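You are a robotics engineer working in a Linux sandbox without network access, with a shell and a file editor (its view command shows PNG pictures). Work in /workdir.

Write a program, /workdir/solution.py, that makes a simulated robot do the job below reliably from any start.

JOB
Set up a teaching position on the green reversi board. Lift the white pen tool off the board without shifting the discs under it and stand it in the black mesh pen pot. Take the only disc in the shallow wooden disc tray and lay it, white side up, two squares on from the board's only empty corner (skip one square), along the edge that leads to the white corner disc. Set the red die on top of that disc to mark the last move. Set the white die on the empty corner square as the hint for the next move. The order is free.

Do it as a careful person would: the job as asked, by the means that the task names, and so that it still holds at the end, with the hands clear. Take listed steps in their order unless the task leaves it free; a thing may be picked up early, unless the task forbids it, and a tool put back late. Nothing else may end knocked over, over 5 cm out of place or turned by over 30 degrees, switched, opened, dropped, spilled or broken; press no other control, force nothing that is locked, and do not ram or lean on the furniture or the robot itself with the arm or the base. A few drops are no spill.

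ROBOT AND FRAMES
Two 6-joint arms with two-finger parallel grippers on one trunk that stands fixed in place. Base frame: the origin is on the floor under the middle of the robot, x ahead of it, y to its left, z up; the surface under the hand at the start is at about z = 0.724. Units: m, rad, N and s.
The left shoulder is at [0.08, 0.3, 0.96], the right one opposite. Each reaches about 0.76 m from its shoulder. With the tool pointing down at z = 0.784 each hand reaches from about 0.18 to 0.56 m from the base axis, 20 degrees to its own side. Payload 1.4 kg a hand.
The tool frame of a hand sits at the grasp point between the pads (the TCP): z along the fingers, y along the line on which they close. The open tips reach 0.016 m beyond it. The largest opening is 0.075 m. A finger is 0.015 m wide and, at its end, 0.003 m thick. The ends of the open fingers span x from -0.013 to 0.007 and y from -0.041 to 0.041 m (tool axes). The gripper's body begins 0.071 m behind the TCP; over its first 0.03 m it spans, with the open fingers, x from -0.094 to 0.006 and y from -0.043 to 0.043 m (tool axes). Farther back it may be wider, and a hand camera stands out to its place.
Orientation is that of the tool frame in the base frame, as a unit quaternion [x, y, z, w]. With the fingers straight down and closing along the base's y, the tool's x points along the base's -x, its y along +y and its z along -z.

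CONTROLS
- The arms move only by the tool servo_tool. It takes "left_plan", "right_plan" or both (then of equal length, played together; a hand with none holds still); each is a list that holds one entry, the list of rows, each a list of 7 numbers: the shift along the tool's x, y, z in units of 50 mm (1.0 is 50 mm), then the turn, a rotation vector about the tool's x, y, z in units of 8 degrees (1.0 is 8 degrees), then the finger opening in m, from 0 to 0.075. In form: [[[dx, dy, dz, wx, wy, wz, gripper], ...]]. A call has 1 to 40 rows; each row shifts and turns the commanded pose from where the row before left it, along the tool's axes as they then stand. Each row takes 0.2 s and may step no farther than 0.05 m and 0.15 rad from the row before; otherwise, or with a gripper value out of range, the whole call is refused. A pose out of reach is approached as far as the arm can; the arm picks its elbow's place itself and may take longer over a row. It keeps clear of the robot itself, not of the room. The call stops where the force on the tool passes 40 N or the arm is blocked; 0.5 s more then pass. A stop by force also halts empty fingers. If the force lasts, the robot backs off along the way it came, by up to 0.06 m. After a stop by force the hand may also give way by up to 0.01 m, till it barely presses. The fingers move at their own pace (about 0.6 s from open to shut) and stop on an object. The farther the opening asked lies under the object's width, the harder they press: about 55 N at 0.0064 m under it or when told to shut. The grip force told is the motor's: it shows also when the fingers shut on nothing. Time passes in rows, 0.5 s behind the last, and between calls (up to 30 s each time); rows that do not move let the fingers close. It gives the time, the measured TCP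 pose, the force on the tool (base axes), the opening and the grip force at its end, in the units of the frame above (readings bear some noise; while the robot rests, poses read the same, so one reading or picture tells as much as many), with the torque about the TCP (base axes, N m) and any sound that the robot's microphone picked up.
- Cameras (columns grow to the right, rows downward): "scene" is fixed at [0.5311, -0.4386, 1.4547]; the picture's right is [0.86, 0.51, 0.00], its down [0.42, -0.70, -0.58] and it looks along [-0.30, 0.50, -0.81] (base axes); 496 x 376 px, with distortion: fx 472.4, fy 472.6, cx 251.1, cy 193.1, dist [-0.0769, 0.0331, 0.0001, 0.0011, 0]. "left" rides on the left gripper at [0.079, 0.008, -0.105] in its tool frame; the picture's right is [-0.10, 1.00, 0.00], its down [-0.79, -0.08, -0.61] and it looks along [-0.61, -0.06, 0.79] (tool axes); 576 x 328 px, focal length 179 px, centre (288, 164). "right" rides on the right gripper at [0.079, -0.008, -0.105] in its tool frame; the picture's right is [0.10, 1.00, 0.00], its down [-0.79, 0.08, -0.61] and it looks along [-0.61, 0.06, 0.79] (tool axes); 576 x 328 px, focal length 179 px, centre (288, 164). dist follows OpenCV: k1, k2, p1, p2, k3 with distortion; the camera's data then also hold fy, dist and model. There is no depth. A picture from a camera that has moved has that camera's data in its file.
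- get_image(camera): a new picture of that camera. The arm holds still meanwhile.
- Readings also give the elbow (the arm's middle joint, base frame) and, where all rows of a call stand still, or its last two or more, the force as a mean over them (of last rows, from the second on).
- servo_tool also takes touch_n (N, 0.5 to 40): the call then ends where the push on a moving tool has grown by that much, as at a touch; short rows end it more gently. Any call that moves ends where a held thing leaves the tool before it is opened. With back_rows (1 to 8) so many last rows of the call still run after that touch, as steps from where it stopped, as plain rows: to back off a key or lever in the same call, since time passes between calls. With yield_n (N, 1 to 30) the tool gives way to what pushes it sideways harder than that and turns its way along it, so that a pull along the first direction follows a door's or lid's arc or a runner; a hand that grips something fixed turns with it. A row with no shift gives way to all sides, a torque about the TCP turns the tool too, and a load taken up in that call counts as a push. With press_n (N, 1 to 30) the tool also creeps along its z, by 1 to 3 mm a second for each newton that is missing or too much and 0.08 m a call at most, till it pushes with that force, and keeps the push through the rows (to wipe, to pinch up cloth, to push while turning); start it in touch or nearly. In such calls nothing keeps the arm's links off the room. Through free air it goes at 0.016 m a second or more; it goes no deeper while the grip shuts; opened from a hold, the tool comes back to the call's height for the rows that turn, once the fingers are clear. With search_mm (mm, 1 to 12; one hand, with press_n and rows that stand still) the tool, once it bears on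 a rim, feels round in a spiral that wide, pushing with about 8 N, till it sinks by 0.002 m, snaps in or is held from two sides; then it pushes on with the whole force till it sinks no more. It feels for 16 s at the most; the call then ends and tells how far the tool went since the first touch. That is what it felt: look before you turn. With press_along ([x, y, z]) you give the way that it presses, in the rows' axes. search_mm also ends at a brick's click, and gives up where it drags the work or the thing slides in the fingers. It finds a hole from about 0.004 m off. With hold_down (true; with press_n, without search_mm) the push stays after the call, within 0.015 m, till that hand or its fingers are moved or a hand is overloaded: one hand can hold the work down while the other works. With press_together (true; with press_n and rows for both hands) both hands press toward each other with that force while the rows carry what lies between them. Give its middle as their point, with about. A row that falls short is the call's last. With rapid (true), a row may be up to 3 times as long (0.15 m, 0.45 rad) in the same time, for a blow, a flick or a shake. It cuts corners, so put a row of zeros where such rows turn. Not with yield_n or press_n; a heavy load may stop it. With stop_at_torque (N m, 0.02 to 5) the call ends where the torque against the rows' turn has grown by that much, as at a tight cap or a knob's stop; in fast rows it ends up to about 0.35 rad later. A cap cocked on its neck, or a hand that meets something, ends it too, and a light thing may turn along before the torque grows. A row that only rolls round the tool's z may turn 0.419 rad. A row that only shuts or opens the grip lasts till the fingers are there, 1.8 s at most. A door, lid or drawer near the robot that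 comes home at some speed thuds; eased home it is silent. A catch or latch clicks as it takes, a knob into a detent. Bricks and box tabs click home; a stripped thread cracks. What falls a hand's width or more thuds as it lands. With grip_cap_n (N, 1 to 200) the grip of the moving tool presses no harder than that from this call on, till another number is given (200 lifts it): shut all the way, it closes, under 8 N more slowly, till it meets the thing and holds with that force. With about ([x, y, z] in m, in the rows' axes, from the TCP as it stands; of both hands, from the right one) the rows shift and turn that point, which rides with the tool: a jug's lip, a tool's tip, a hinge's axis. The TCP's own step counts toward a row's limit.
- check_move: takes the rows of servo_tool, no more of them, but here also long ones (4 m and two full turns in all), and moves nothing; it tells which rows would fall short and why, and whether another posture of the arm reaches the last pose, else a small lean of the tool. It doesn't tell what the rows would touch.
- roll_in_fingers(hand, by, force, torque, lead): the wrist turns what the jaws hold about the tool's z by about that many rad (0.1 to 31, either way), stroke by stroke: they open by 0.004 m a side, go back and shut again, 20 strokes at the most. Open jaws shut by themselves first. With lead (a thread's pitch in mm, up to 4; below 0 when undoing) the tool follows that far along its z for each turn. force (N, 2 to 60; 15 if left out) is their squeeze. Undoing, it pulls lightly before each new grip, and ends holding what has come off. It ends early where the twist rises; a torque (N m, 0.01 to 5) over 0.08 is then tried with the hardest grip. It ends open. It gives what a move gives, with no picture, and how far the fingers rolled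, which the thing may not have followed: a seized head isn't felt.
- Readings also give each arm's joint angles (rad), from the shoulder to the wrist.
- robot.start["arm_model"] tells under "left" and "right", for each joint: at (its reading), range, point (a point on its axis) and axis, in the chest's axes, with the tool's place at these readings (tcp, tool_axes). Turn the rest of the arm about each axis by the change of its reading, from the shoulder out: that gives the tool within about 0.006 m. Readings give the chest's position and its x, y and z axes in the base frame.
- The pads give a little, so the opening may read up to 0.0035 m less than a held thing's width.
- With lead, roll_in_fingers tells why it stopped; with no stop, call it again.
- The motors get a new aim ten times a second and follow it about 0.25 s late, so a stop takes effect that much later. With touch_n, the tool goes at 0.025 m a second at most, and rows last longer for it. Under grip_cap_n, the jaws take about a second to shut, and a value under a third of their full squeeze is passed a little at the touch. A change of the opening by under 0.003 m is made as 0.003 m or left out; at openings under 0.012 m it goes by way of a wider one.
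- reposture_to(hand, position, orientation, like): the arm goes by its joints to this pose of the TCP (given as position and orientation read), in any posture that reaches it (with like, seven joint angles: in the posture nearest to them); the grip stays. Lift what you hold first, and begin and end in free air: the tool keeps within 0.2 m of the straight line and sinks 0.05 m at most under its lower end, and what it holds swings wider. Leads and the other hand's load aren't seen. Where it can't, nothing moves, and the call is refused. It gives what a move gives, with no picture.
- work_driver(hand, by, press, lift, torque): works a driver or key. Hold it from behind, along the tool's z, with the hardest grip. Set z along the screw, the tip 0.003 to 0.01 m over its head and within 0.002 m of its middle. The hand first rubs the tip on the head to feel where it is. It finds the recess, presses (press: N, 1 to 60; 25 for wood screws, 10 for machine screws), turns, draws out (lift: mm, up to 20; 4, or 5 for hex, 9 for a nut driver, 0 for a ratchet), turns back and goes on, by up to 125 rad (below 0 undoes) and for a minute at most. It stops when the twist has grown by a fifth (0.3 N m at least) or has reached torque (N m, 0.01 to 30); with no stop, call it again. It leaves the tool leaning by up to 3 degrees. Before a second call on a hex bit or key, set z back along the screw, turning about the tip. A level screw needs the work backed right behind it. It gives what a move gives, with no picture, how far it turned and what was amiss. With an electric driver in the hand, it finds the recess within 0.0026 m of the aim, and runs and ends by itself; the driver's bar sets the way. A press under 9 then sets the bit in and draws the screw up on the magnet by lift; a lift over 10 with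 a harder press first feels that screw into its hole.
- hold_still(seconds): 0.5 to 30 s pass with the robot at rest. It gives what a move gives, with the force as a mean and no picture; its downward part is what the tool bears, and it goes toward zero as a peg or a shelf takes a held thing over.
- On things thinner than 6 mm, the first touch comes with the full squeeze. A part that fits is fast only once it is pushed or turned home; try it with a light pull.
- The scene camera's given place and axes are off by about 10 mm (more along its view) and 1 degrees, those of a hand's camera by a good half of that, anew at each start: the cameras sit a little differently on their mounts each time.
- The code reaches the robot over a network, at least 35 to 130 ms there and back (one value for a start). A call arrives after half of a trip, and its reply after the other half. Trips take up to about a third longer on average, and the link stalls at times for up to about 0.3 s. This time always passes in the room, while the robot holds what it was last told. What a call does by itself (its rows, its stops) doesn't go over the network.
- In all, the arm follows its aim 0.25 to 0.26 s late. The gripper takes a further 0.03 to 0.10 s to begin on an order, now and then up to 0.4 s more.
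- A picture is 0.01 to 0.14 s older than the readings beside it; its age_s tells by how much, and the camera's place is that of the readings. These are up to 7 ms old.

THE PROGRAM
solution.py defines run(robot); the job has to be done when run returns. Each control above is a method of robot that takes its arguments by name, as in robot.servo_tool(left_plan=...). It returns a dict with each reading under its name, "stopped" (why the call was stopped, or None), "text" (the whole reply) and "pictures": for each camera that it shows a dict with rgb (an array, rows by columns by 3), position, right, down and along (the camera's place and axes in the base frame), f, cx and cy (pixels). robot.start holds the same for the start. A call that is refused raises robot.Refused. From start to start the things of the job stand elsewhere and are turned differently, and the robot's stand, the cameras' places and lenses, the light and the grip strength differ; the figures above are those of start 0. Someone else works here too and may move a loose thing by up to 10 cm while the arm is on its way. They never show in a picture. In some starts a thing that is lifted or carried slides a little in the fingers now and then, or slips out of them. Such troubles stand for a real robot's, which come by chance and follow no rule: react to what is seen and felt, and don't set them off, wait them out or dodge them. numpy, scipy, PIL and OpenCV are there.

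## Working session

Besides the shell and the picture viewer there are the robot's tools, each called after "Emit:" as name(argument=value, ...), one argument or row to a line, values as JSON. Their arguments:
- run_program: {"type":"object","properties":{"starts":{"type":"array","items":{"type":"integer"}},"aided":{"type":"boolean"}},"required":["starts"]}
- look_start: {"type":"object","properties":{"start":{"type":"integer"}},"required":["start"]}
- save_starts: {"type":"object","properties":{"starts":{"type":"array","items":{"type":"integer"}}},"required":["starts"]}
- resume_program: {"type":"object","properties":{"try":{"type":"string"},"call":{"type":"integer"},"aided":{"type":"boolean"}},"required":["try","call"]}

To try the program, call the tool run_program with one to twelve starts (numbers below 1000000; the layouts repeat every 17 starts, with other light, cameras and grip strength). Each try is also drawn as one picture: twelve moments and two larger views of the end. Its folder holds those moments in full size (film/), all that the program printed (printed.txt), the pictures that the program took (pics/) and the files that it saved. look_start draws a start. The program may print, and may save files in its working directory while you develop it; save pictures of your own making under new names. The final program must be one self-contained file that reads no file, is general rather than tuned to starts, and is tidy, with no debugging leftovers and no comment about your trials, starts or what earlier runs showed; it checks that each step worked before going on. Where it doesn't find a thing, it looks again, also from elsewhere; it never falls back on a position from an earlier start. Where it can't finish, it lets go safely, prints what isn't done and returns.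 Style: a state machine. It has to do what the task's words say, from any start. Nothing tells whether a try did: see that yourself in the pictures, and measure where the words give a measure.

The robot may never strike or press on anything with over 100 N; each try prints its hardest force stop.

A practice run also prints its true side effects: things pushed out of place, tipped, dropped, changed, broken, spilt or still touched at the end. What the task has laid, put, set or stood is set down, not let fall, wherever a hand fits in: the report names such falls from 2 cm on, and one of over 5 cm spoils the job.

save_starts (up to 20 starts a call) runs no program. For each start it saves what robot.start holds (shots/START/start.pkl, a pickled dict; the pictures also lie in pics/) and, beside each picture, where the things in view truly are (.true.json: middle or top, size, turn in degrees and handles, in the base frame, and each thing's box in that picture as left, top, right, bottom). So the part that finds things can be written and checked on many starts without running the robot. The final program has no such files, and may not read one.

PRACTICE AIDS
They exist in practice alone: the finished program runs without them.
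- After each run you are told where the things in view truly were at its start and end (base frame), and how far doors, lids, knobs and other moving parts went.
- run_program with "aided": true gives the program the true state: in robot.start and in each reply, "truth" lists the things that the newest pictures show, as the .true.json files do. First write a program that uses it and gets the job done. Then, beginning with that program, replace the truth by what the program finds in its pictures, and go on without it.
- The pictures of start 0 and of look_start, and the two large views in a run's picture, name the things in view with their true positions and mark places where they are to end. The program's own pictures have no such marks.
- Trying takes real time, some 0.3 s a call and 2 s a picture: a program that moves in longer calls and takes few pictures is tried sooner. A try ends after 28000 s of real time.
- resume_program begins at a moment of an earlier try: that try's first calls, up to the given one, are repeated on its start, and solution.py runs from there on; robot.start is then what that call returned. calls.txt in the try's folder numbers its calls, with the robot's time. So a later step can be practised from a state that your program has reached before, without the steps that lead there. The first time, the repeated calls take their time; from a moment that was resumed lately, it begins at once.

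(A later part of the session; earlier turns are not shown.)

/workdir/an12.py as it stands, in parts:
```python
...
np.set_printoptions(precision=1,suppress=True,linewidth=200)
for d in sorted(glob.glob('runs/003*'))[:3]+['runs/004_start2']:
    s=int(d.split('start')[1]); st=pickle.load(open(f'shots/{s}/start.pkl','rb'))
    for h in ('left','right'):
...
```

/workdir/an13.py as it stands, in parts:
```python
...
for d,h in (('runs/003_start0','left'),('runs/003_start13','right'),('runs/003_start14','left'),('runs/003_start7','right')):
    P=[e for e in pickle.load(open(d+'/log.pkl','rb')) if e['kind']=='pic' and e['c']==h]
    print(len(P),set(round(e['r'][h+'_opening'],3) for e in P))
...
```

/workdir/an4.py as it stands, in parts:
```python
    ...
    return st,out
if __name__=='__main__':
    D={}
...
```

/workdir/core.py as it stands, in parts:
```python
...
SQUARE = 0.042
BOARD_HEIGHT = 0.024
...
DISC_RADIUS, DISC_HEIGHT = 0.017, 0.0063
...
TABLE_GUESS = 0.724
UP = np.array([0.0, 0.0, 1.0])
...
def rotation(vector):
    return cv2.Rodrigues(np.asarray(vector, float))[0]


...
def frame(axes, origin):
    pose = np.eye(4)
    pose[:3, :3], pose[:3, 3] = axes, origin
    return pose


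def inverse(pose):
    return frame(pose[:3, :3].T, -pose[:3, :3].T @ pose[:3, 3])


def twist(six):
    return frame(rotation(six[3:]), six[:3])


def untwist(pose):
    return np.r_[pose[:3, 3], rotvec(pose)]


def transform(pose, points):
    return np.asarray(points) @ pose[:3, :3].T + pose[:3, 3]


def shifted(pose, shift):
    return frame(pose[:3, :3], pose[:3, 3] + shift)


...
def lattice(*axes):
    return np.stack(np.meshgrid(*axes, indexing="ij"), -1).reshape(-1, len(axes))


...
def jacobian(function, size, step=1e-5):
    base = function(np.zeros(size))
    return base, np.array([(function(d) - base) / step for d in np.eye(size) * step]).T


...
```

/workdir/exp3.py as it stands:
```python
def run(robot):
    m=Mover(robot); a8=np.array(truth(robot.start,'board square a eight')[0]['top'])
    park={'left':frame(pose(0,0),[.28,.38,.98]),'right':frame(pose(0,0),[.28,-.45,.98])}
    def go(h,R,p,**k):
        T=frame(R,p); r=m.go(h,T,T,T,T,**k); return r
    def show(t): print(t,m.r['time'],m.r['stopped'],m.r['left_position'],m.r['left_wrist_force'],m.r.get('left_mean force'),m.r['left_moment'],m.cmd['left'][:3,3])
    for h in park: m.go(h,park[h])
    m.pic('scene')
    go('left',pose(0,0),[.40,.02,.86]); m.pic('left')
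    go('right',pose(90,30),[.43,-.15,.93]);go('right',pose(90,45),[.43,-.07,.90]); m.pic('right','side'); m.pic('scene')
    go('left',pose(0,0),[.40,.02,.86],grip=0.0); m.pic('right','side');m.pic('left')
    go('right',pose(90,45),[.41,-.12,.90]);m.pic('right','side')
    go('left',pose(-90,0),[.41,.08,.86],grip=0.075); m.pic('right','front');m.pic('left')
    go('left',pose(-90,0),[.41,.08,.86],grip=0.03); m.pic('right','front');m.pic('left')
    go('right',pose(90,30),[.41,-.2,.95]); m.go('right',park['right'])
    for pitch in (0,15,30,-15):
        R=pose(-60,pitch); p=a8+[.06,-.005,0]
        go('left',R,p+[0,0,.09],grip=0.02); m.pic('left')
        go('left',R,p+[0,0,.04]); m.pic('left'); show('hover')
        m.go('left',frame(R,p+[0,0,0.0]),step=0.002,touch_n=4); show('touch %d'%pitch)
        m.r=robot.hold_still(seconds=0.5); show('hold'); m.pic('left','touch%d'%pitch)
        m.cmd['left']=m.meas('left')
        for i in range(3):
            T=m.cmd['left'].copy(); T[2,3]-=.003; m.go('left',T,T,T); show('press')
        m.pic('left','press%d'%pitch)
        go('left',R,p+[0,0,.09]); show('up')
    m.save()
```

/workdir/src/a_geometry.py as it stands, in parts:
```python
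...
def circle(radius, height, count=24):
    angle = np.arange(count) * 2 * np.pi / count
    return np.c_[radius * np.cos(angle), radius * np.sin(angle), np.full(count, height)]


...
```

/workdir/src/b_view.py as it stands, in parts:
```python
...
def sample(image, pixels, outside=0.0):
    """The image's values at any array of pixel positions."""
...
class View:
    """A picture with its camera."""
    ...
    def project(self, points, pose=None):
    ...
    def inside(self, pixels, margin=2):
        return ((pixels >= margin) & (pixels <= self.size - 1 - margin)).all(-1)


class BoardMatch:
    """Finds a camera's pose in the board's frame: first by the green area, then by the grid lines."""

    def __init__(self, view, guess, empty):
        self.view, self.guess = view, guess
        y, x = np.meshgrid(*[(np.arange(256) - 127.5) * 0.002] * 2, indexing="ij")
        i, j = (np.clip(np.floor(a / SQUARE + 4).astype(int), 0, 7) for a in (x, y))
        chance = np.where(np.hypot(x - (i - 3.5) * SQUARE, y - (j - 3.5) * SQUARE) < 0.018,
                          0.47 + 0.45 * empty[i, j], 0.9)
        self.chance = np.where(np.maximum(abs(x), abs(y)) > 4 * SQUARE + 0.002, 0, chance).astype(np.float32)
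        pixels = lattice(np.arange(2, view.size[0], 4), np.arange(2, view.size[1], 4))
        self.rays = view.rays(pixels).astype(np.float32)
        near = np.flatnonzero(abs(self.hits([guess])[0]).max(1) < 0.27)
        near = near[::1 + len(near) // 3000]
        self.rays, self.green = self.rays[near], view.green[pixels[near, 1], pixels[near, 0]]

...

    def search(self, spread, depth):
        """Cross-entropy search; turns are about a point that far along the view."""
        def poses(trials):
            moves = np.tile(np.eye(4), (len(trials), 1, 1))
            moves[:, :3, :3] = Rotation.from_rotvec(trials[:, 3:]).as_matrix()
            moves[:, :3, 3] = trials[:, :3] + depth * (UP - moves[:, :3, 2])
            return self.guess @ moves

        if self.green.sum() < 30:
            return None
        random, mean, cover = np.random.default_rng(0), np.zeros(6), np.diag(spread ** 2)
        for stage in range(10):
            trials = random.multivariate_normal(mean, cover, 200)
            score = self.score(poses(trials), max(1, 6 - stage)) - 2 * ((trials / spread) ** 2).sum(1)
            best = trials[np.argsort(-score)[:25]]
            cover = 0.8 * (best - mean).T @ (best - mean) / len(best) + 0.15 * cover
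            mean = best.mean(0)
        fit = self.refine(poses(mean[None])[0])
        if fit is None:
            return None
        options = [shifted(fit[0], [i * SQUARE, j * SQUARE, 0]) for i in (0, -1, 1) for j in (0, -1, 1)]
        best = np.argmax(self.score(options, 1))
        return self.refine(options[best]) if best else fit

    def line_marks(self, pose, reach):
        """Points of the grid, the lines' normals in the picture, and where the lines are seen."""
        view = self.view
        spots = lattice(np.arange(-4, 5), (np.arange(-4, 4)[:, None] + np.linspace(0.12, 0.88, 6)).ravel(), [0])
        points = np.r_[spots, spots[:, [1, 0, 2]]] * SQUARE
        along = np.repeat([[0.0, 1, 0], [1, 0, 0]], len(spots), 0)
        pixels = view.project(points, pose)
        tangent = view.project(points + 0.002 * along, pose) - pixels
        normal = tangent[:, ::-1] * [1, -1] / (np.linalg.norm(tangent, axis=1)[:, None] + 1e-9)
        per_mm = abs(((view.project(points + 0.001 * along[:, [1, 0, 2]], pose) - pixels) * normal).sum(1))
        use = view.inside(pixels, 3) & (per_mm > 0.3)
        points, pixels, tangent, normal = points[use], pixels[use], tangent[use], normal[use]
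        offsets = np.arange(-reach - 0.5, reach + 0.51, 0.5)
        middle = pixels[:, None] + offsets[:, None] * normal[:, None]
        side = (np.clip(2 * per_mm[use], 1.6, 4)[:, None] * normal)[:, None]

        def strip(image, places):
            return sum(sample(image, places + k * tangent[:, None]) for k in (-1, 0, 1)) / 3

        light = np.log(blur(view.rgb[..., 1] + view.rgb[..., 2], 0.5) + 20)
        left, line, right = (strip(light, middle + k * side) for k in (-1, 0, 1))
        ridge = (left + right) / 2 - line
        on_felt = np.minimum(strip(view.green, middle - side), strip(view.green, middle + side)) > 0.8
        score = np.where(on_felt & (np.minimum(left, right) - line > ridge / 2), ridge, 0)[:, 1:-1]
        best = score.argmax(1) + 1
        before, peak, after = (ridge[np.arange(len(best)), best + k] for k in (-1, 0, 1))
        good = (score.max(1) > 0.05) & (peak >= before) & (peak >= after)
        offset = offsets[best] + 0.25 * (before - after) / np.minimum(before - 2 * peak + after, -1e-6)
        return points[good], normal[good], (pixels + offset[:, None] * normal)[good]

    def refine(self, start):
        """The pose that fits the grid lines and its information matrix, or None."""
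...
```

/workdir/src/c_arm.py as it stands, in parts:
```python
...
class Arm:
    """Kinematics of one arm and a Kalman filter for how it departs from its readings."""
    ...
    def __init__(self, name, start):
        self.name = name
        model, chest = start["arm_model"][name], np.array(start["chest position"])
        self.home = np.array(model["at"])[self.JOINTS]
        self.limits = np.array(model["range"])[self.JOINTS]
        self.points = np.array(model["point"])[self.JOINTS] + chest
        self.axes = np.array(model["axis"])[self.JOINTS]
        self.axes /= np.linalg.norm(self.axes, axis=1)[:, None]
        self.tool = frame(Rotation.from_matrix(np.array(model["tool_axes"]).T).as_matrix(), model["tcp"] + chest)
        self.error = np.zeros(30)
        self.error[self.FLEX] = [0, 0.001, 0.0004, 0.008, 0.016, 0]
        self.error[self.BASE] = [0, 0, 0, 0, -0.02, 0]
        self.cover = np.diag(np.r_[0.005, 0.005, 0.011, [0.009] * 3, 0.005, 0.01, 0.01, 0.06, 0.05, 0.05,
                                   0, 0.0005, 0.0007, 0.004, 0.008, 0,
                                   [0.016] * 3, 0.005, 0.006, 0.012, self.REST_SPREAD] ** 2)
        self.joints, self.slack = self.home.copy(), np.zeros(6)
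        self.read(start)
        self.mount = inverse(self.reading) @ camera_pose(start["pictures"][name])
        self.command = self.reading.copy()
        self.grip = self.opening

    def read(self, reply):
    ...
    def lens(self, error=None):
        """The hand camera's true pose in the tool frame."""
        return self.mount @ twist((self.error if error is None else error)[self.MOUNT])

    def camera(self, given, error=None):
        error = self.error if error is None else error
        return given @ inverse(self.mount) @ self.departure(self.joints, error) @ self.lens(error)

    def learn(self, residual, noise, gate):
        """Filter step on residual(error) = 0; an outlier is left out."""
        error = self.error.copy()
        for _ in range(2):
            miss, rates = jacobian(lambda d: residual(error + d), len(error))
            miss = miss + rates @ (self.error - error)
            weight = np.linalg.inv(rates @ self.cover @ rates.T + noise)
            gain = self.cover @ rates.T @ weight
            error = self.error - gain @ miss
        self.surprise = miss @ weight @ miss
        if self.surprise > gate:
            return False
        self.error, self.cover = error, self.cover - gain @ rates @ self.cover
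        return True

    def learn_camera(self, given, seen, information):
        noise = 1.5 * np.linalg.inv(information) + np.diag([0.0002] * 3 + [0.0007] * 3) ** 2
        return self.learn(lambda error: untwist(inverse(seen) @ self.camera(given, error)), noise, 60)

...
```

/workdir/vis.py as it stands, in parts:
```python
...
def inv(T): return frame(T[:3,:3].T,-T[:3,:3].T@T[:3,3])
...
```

View /workdir/v/m.png

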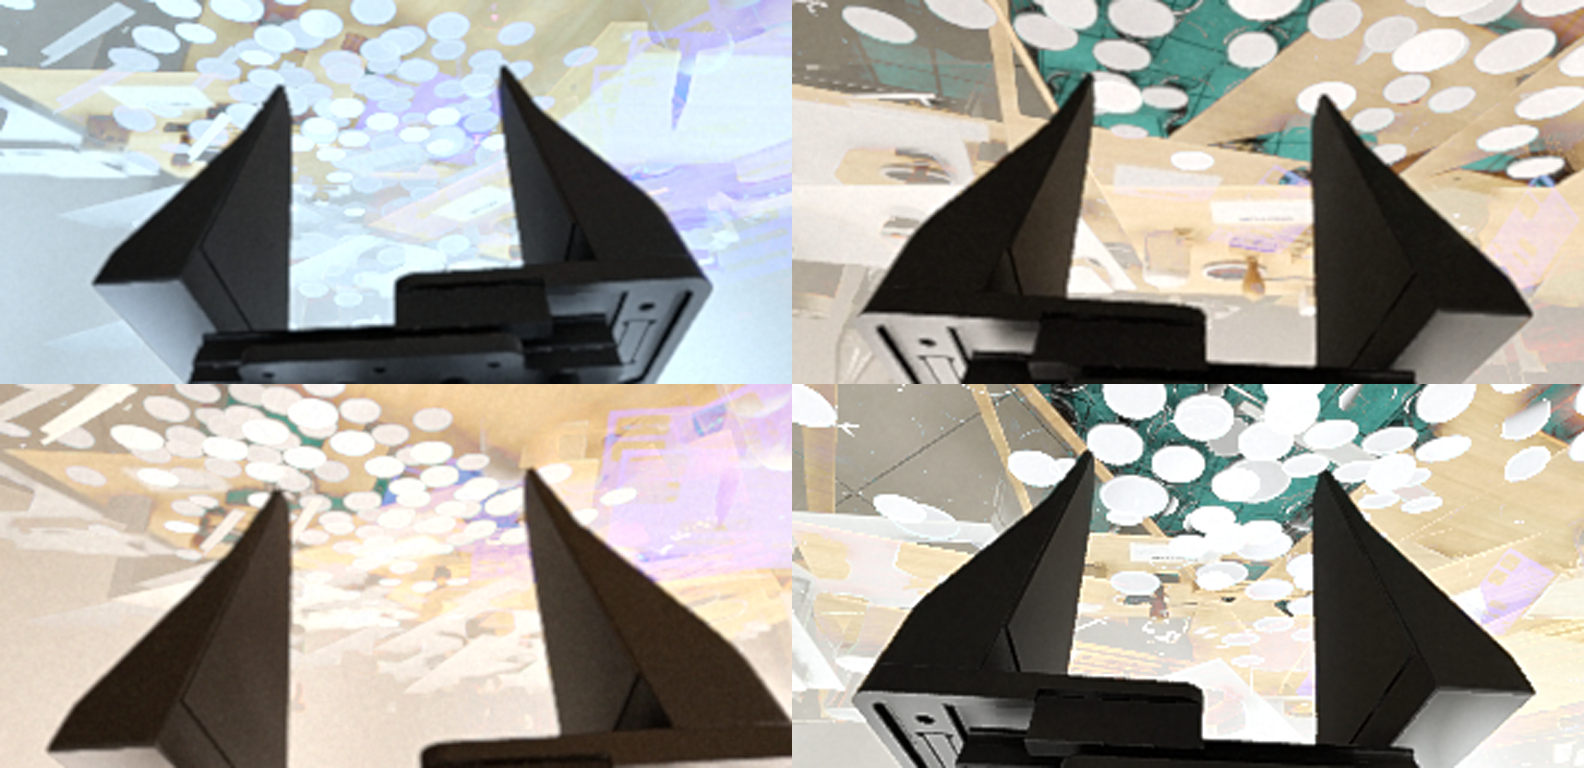

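```bash
cd /workdir && python3 - <<'E'
import re
s=open('src/b_view.py').read()
i=s.index('class BoardMatch')
head=s[:i]
open('src/b_view.py','w').write(head.rstrip()+'\n\n\n')
match=s[i:]
old=match[match.index('    def search('):match.index('    def line_marks')]
new='''    def search(self, cover):
        """Cross-entropy search round the guess, then the grid fit that agrees best with the green area."""
        def poses(trials):
            moves = np.tile(np.eye(4), (len(trials), 1, 1))
            moves[:, :3, :3], moves[:, :3, 3] = Rotation.from_rotvec(trials[:, 3:]).as_matrix(), trials[:, :3]
            return self.guess @ moves

        if self.green.sum() < 30:
            return None
        random, mean, weight = np.random.default_rng(0), np.zeros(6), np.linalg.inv(cover)
        for stage in range(14):
            trials = random.multivariate_normal(mean, cover, 300 if stage else 900)
            score = self.score(poses(trials), max(1, 8 - 0.7 * stage)) - 2 * (trials @ weight * trials).sum(1)
            best = trials[np.argsort(-score)[:30]]
            cover = 0.8 * (best - mean).T @ (best - mean) / len(best) + 0.15 * cover
            mean = best.mean(0)
        fit = self.refine(poses(mean[None])[0])
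        if fit is None:
            return None
        options = [shifted(fit[0], [i * SQUARE, j * SQUARE, 0]) for i in (0, -1, 1) for j in (0, -1, 1)]
        best = np.argmax(self.score(options, 1))
        return self.refine(options[best]) if best else fit

'''
match=match.replace(old,new)
board='''

class Board:
    """The board's level pose, and what its squares hold."""

    CELLS = (lattice(range(8), range(8), [3.5]) - 3.5) * SQUARE

    def __init__(self, pose):
        self.pose = pose
        self.top = pose[2, 3]
        self.table = self.top - BOARD_HEIGHT
        self.votes, self.light = [np.zeros(64)], [np.full(64, np.inf)]

    @classmethod
    def find(cls, view):
        """The board as this picture shows it, or None."""
        step, height = 0.004, TABLE_GUESS + BOARD_HEIGHT
        plane = lattice(np.arange(250) * step, np.arange(-175, 175) * step, [height])
        green = sample(view.green - 0.15, view.project(plane)).reshape(250, 350)
        window, options = lattice(range(-62, 63), range(-62, 63), [0]) * step, []
        for yaw in np.radians(np.arange(-45, 45, 3)):
            square = abs(window @ rotation(yaw * UP)).max(1) < 4 * SQUARE
            match = cv2.filter2D(green, -1, square.reshape(125, 125).astype(np.float32),
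                                 borderType=cv2.BORDER_CONSTANT)
            options.append((match.max(), frame(rotation(yaw * UP), plane[match.argmax()])))
        guess = inverse(max(options, key=lambda option: option[0])[1]) @ view.pose
        rates = jacobian(lambda d: untwist(inverse(guess) @ twist(d) @ guess), 6)[1]
        spread = np.array([0.008, 0.008, 0.02, 0.02, 0.02, 0.04])
        fit = BoardMatch(view, guess, np.zeros(64)).search(rates * spread ** 2 @ rates.T)
        if fit is None:
            return None
        seen = view.pose @ inverse(fit[0])
        board = cls(frame(rotation(np.arctan2(seen[1, 0], seen[0, 0]) * UP), seen[:3, 3]))
        view.pose = board.pose @ fit[0]
        return board

    @property
    def empty(self):
        """For each square: 1 if it is empty, -1 if it holds a disc, 0 if that isn't known."""
        return np.sign(np.sum(self.votes[-8:], 0))

    def around(self, view, pose, offsets, height):
        return view.project(self.CELLS[:, None] + lattice(offsets, offsets, [height]), pose)

    def occupancy(self, view, pose):
        middle = self.around(view, pose, [-0.006, 0, 0.006], 0.003)
        felt = sample(view.green, middle).mean(1)
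        corners = sample(view.green, self.around(view, pose, [-0.018, 0.018], 0)).mean(1)
        return np.select([felt > 0.7, (felt < 0.3) & (corners > 0.4) & view.inside(middle).all(1)], [1, -1], 0)

    def match(self, view, cover):
        """The camera's pose by the grid and its information matrix, or None."""
        matcher = BoardMatch(view, inverse(self.pose) @ view.pose, self.empty)
        sure = np.sqrt(np.diag(cover)[:3].sum()) < 0.004
        fit = (sure and matcher.refine(matcher.guess)) or matcher.search(2 * cover)
        if fit is None:
            return None
        agreement = self.occupancy(view, fit[0]) * self.empty
        if (agreement < 0).sum() > 1 + 0.08 * (agreement > 0).sum():
            return None
        return self.pose @ fit[0], fit[1]

    def note(self, view):
        pose = inverse(self.pose) @ view.pose
        self.votes.append(self.occupancy(view, pose))
        faces = self.around(view, pose, [-0.009, 0, 0.009], DISC_HEIGHT)
        light = np.sort(sample(view.rgb[..., 1], faces), 1)[:, 2]
        self.light.append(np.where(self.votes[-1] < 0, light, np.inf))

    def targets(self):
        """The only empty corner and the square two on toward the white corner, or None."""
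        corners = [corner for corner in (0, 7, 56, 63) if self.empty[corner] > 0]
        if len(corners) != 1:
            return None
        light, corner = np.min(self.light, 0), corners[0]
        dark, bright = sorted([corner ^ 7, corner ^ 56], key=lambda other: light[other])
        if not light[dark] + 60 < light[bright] < np.inf:
            return None
        start, end = transform(self.pose, self.CELLS[[corner, bright]])
        return start, start + (end - start) * 2 / 7


'''
match=match.replace("0.47 + 0.45 * empty[i, j]","0.47 + 0.45 * empty[8 * i + j]")
open('src/c_board.py','w').write('# ---------------------------------------------------------------- the board\n\n'+match.rstrip()+'\n'+board)
E
mv src/c_arm.py src/d_arm.py
python3 - <<'E'
s=open('/workdir/src/d_arm.py').read()
s=s.replace("[0.016] * 3, 0.005, 0.006, 0.012,","[0.022] * 3, 0.005, 0.006, 0.02,")
s=s.replace('''    def learn(self, residual''','''    def camera_cover(self, given):
        seen = inverse(self.camera(given))
        rates = jacobian(lambda d: untwist(seen @ self.camera(given, self.error + d)), len(self.error))[1]
        return rates @ self.cover @ rates.T

    def learn(self, residual''')
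open('/workdir/src/d_arm.py','w').write(s)
E
cat src/[a-d]_*.py > core.py
cat > an11.py <<'E'
from core import *
import pickle,json,glob,time
np.set_printoptions(precision=1,suppress=True,linewidth=200)
def truth_board(s):
    for t in json.load(open(f'shots/{s%17}/pics/000_scene.true.json'))['things']:
        if t['name']=='board square a eight': return frame(np.eye(3),np.array(t['top'])+[3.5*SQUARE,-3.5*SQUARE,0])
def replay(d,verbose=False,independent=False):
    s=int(d.split('start')[1]); st=pickle.load(open(f'shots/{s}/start.pkl','rb'))
    sv=View(st['pictures']['scene']); board=Board.find(sv); board.note(sv)
    A={h:Arm(h,st) for h in ('left','right')}; V=[]
    for e in pickle.load(open(d+'/log.pkl','rb')):
        for a in A.values(): a.read(e['r'])
        if e['kind']!='pic': continue
        v=View(e['pic']); c=e['c']; v.tag=e['tag']; v.c=c
        if c=='scene': v.pose=sv.pose; board.note(v)
        else:
            a=A[c]; v.pose=g=a.camera(v.given); t0=time.time()
            if independent:
                b=Arm(c,st); b.read(e['r']); v.pose=b.camera(v.given); v.first=board.match(v,b.camera_cover(v.given)); v.pose=g
            f=board.match(v,a.camera_cover(v.given)); v.ok=False
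            if f:
                v.ok=a.learn_camera(v.given,*f)
                if verbose: print(c,v.ok,'%.0f'%a.surprise,untwist(inverse(g)@f[0])*1e3,'%.2f'%(time.time()-t0))
            elif verbose: print(c,'no fit')
            v.pose=a.camera(v.given)
            if v.ok and not independent: board.note(v)
        v.tools={h:(a.reading.copy(),a.joints.copy(),a.opening) for h,a in A.items()}
        V.append(v)
    return A,V,board
if __name__=='__main__':
    for s in range(17):
        st=pickle.load(open(f'shots/{s}/start.pkl','rb')); v=View(st['pictures']['scene']); t0=time.time(); b=Board.find(v); b.note(v); t=b.targets()
        o=[]
        for h in ('left','right'):
            a=Arm(h,st); w=View(st['pictures'][h]); w.pose=a.camera(w.given); f=b.match(w,a.camera_cover(w.given)); o.append(f and (a.learn_camera(w.given,*f),round(a.surprise)))
        print(s,untwist(inverse(truth_board(s))@b.pose)*1e3,(b.empty>0).sum(),(b.empty<0).sum(),t and (t[1]-t[0])*1e3,o,'%.1f'%(time.time()-t0))
    for d in sorted(glob.glob('runs/003*')):
        A,V,b=replay(d,False,True)
        print(d,''.join(('+' if v.ok else '-') for v in V if v.c!='scene'))
        print(d,''.join(('.' if v.first is None else '+' if np.linalg.norm(v.first[0][:3,3]-v.pose[:3,3])<0.01 else 'X') for v in V if v.c!='scene'))
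E
python3 an11.py
```

```text
0 [ 9.6  0.7 -3.2  0.   0.  -6. ] 13 40 [84.  -0.5  0. ] [(True, 1), (True, 2)] 1.2
1 [18.2 -7.8 -2.   0.   0.   2.3] 11 45 None [(True, 2), (True, 1)] 0.9
2 [ -8.3  -5.2 -11.9   0.    0.   -3.2] 13 46 [84.  -0.3  0. ] [(True, 2), (True, 1)] 1.2
3 [ 5.6 -4.5 -2.3  0.   0.  11.2] 13 37 [84.   0.9  0. ] [(True, 2), (True, 5)] 1.0
4 [3.6 6.7 1.9 0.  0.  8.8] 14 50 [84.   0.7  0. ] [(True, 2), (True, 0)] 1.1
5 [-0.8 11.9  0.2  0.   0.  -0.7] 8 34 None [(True, 2), (True, 1)] 1.1
6 [ -3.8   2.9 -13.3   0.    0.   -2. ] 14 50 [84.  -0.2  0. ] [(True, 2), (True, 3)] 1.2
7 [-14.6   2.3  14.1   0.    0.   10.4] 14 50 [84.   0.9  0. ] [(True, 2), (True, 3)] 1.2
8 [-1.1  6.   8.9  0.   0.  -8.1] 14 48 None [(True, 1), (True, 2)] 1.0
9 [-2.6  1.8 -7.3  0.   0.  -2.4] 14 49 [84.  -0.2  0. ] [(True, 1), (True, 4)] 1.2
10 [ -4.1  -0.2   9.2   0.    0.  -12.9] 14 50 [84.  -1.1  0. ] [(True, 0), (True, 1)] 1.1
11 [-15.8  -0.9  -2.2   0.    0.  -18.2] 14 50 [84.  -1.5  0. ] [(True, 1), (True, 1)] 1.1
12 [ 3.2  8.3 -4.1  0.   0.  -1.6] 14 50 [84.  -0.1  0. ] [(True, 2), (True, 1)] 1.1
13 [25.9 -1.6 -4.1  0.   0.  20.8] 7 30 None [(True, 0), (True, 3)] 1.3
14 [-16.2   7.1   1.3   0.    0.   -0.7] 8 36 None [(True, 5), (True, 1)] 1.1
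15 [ 3.1  4.6  2.6  0.   0.  -2.8] 13 45 [84.  -0.2  0. ] [(True, 1), (True, 3)] 1.2
16 [ 10.   -1.1 -13.1   0.    0.   -6.3] 7 36 None [(True, 2), (True, 2)] 1.2
runs/003_start0 ++++++++++++++++++++++++++++++++++++
runs/003_start0 +++++++++++++++.++++++++++++++++++++
runs/003_start13 ++++++++++++++++++++++++++++++++++++
runs/003_start13 ++++++++++++++++++++++++++++++++++++
runs/003_start14 +++++++++--+++++++++++++++++++++++++
runs/003_start14 ++++++++++X+++++++++++++++++++++++++
runs/003_start7 ++++++++++++++++++++++++++++++++++++
runs/003_start7 ++++++X+++++++++++++++++++++++++++++
```

```bash
cd /workdir && cat > an14.py <<'E'
from an11 import *
import os
if not os.path.exists('rep.pkl'):
    pickle.dump({d:replay(d) for d in sorted(glob.glob('runs/003*'))+['runs/004_start2']},open('rep.pkl','wb'))
R=pickle.load(open('rep.pkl','rb'))
import copy
canvas=np.full((900,1500,3),255,np.uint8); k=0
cols=[(255,0,0),(0,160,0),(0,0,255),(0,0,0),(200,0,200),(0,180,180),(180,180,0),(120,120,120)]
for d in sorted(R)[:4]:
    A,V,b=R[d]
    for h in A:
        a=copy.deepcopy(A[h]); out=[]
        for o in (0.075,0.05,0.03):
            W=[v for v in V if v.c==h and abs(v.tools[h][2]-o)<0.002]
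            if len(W)<3: continue
            o=np.mean([v.tools[h][2] for v in W]); v=W[0]
            M=np.max([np.maximum(w.rgb.mean(2),200*w.green) for w in W],0)
            M4=cv2.resize(M,None,fx=4,fy=4,interpolation=cv2.INTER_CUBIC)
            mask=(M4<115).astype(np.uint8); mask=cv2.morphologyEx(mask,cv2.MORPH_OPEN,np.ones((5,5)))
            n,lab=cv2.connectedComponents(mask)
            tips=[];cs=[]
            for sg in (-1,1):
                seed=(v.project([0.0,sg*(o/2+0.006),-0.03],a.lens())*4+1.5).astype(int)
                m=(lab==lab[seed[1],seed[0]]).astype(np.uint8)
                c=max(cv2.findContours(m,cv2.RETR_EXTERNAL,cv2.CHAIN_APPROX_NONE)[0],key=len)[:,0]; c=(c-1.5)/4
                t=v.project([0.006,sg*(o/2+0.001),0.016],a.lens()); near=np.flatnonzero(np.linalg.norm(c-t,axis=1)<16)
                top=near[c[near,1]<c[near,1].min()+0.6]; tips.append(c[top].mean(0)); cs.append((c,top[len(top)//2]))
            out.append((o,v,np.array(tips),cs))
            P=np.array([[0.006,sg*(o/2+0.001),0.016] for sg in (-1,1)])
            print(d,h,'%.3f'%o,(np.array(tips)-v.project(P,a.lens())).ravel(),end=' ')
            a.learn(lambda e:(v.project(P,a.lens(e))-tips).ravel(),np.eye(4)*0.4**2,1e9); print('%.0f'%a.surprise,a.error[:6]*1e3,np.sqrt(np.diag(A[h].cover)[:6])*1e3)
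        for o,v,tips,cs in out:
            L=a.lens()
            for sg,(c,i) in zip((-1,1),cs):
                for dirn in (-1,1):
                    seg=c[(i+dirn*np.arange(0,380,4))%len(c)]
                    rays=v.rays(seg)@L[:3,:3].T
                    inner=(seg[25,0]-c[(i-dirn*100)%len(c),0])*sg<0
                    if inner:
                        p=L[:3,3]+rays*((sg*o/2-L[1,3])/rays[:,1])[:,None]; xy=np.c_[600+p[:,0]*8000,180-p[:,2]*8000]
                        if o<0.06: continue
                    else:
                        p=L[:3,3]+rays*((0.006-L[0,3])/rays[:,0])[:,None]; xy=np.c_[900+(sg*p[:,1]-o/2)*8000,180-p[:,2]*8000]
                    for q in xy: 
                        if abs(q).max()<3000: cv2.circle(canvas,tuple(q.astype(int)),1,cols[k],-1)
        k+=1
for x in range(40,1500,80): cv2.line(canvas,(x if x<800 else x+60,0),(x if x<800 else x+60,900),(220,220,220))
for y in range(20,900,80): cv2.line(canvas,(0,y),(1500,y),(220,220,220))
cv2.circle(canvas,(600,180),4,(0,0,0)); cv2.circle(canvas,(900,180),4,(0,0,0))
cv2.imwrite('v/m.png',canvas)
E
python3 an14.py
```

```text
runs/003_start0 left 0.075 [-0.7  3.7  1.6  0.9] 25 [ 4.5  1.5 -6.3 -1.8 -3.9  9.5] [1.2 1.1 1.  1.8 5.5 6.9]
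runs/003_start0 left 0.050 [0.9 0.  2.2 2.8] 50 [ 2.8  0.8 -5.7 -1.8  3.8 -0.5] [1.2 1.1 1.  1.8 5.5 6.9]
runs/003_start0 left 0.030 [-0.5 -1.8  0.3 -2.3] 39 [ 2.9  1.4 -5.7 -1.6  3.5  0.3] [1.2 1.1 1.  1.8 5.5 6.9]
runs/003_start0 right 0.075 [-2.9  4.  -0.6  3. ] 19 [ 2.1 -1.2 11.3  1.4 -2.4 11.5] [1.1 0.8 0.7 1.3 5.4 6.9]
runs/003_start0 right 0.050 [-0.3  0.6  0.3  0.8] 4 [ 2.1 -1.5 11.5  1.3 -2.1 11.2] [1.1 0.8 0.7 1.3 5.4 6.9]
runs/003_start13 left 0.075 [-0.8  2.2  0.4 -0.5] 12 [  1.7  -5.5  -1.4  -0.1 -12.7  11.2] [1.2 1.4 1.  2.  5.5 6.9]
runs/003_start13 left 0.050 [ 0.4  1.   1.3 -0.5] 13 [  1.6  -5.7  -1.   -0.2 -14.1  13.9] [1.2 1.4 1.  2.  5.5 6.9]
runs/003_start13 left 0.030 [-0.   0.9  1.1 -0.2] 11 [  1.5  -5.8  -0.8  -0.3 -14.5  14.9] [1.2 1.4 1.  2.  5.5 6.9]
runs/003_start13 right 0.075 [-2.4  1.9  0.6  0.5] 17 [-2.  -0.2 -0.2  6.3 -8.3 11.9] [1.1 0.8 0.7 1.3 5.4 6.9]
runs/003_start13 right 0.050 [-0.7 -1.6  0.2  0.2] 14 [-2.3 -0.  -0.1  6.2 -5.6  8.6] [1.1 0.8 0.7 1.3 5.4 6.9]
runs/003_start13 right 0.030 [-1.8  2.9  0.7  1.6] 68 [-1.9 -0.7  0.5  6.  -7.7 11.6] [1.1 0.8 0.7 1.3 5.4 6.9]
runs/003_start14 left 0.075 [0.6 2.6 3.5 2.5] 12 [-2.3 -5.7 10.   0.5  9.9 -0.5] [1.2 1.3 1.1 1.9 5.5 7. ]
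runs/003_start14 left 0.050 [0.  1.2 0.5 0.1] 7 [-2.2 -6.  10.3  0.5  8.3  2.3] [1.2 1.3 1.1 1.9 5.5 7. ]
runs/003_start14 left 0.030 [-0.5  0.1  0.7  0.5] 5 [-2.3 -6.1 10.5  0.5  9.   1.6] [1.2 1.3 1.1 1.9 5.5 7. ]
runs/003_start14 right 0.075 [-3.5  3.  -0.1  2.9] 26 [ 3.2 -0.5 -6.   7.4 -2.8  7.5] [1.2 0.8 0.7 1.3 5.3 6.9]
runs/003_start14 right 0.050 [-1.  -0.6  0.4  0.6] 10 [ 3.  -0.6 -5.6  7.2 -1.3  5.4] [1.2 0.8 0.7 1.3 5.3 6.9]
runs/003_start14 right 0.030 [-0.8 -1.5  0.7 -1.5] 27 [ 3.1 -0.3 -5.7  7.  -1.8  6. ] [1.2 0.8 0.7 1.3 5.3 6.9]
runs/003_start7 left 0.075 [-0.6  5.   1.6  4.5] 12 [-4.2 -4.9 -5.  -1.6 -3.3  2.4] [1.3 1.3 1.  2.3 5.5 6.9]
runs/003_start7 left 0.050 [-0.7 -1.8  0.3 -0.8] 17 [-4.5 -4.3 -4.8 -1.2 -1.  -1. ] [1.3 1.3 1.  2.3 5.5 6.9]
runs/003_start7 left 0.030 [-0.4 -0.3  1.1  1.3] 16 [-4.9 -4.5 -4.5 -1.   1.4 -4.1] [1.3 1.3 1.  2.3 5.5 6.9]
runs/003_start7 right 0.075 [0.1 2.6 2.3 3.7] 15 [ -4.6  -1.8   1.8  -9.6   0.4 -11.9] [1.1 0.9 0.9 1.1 5.4 6.8]
runs/003_start7 right 0.050 [-0.9  1.9  0.1 -0. ] 18 [-3.9 -2.2  2.2 -9.6 -3.6 -6.8] [1.1 0.9 0.9 1.1 5.4 6.8]
runs/003_start7 right 0.030 [-1.2  3.6  1.   0.6] 76 [-3.4 -2.8  2.8 -9.6 -6.6 -3. ] [1.1 0.9 0.9 1.1 5.4 6.8]
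```

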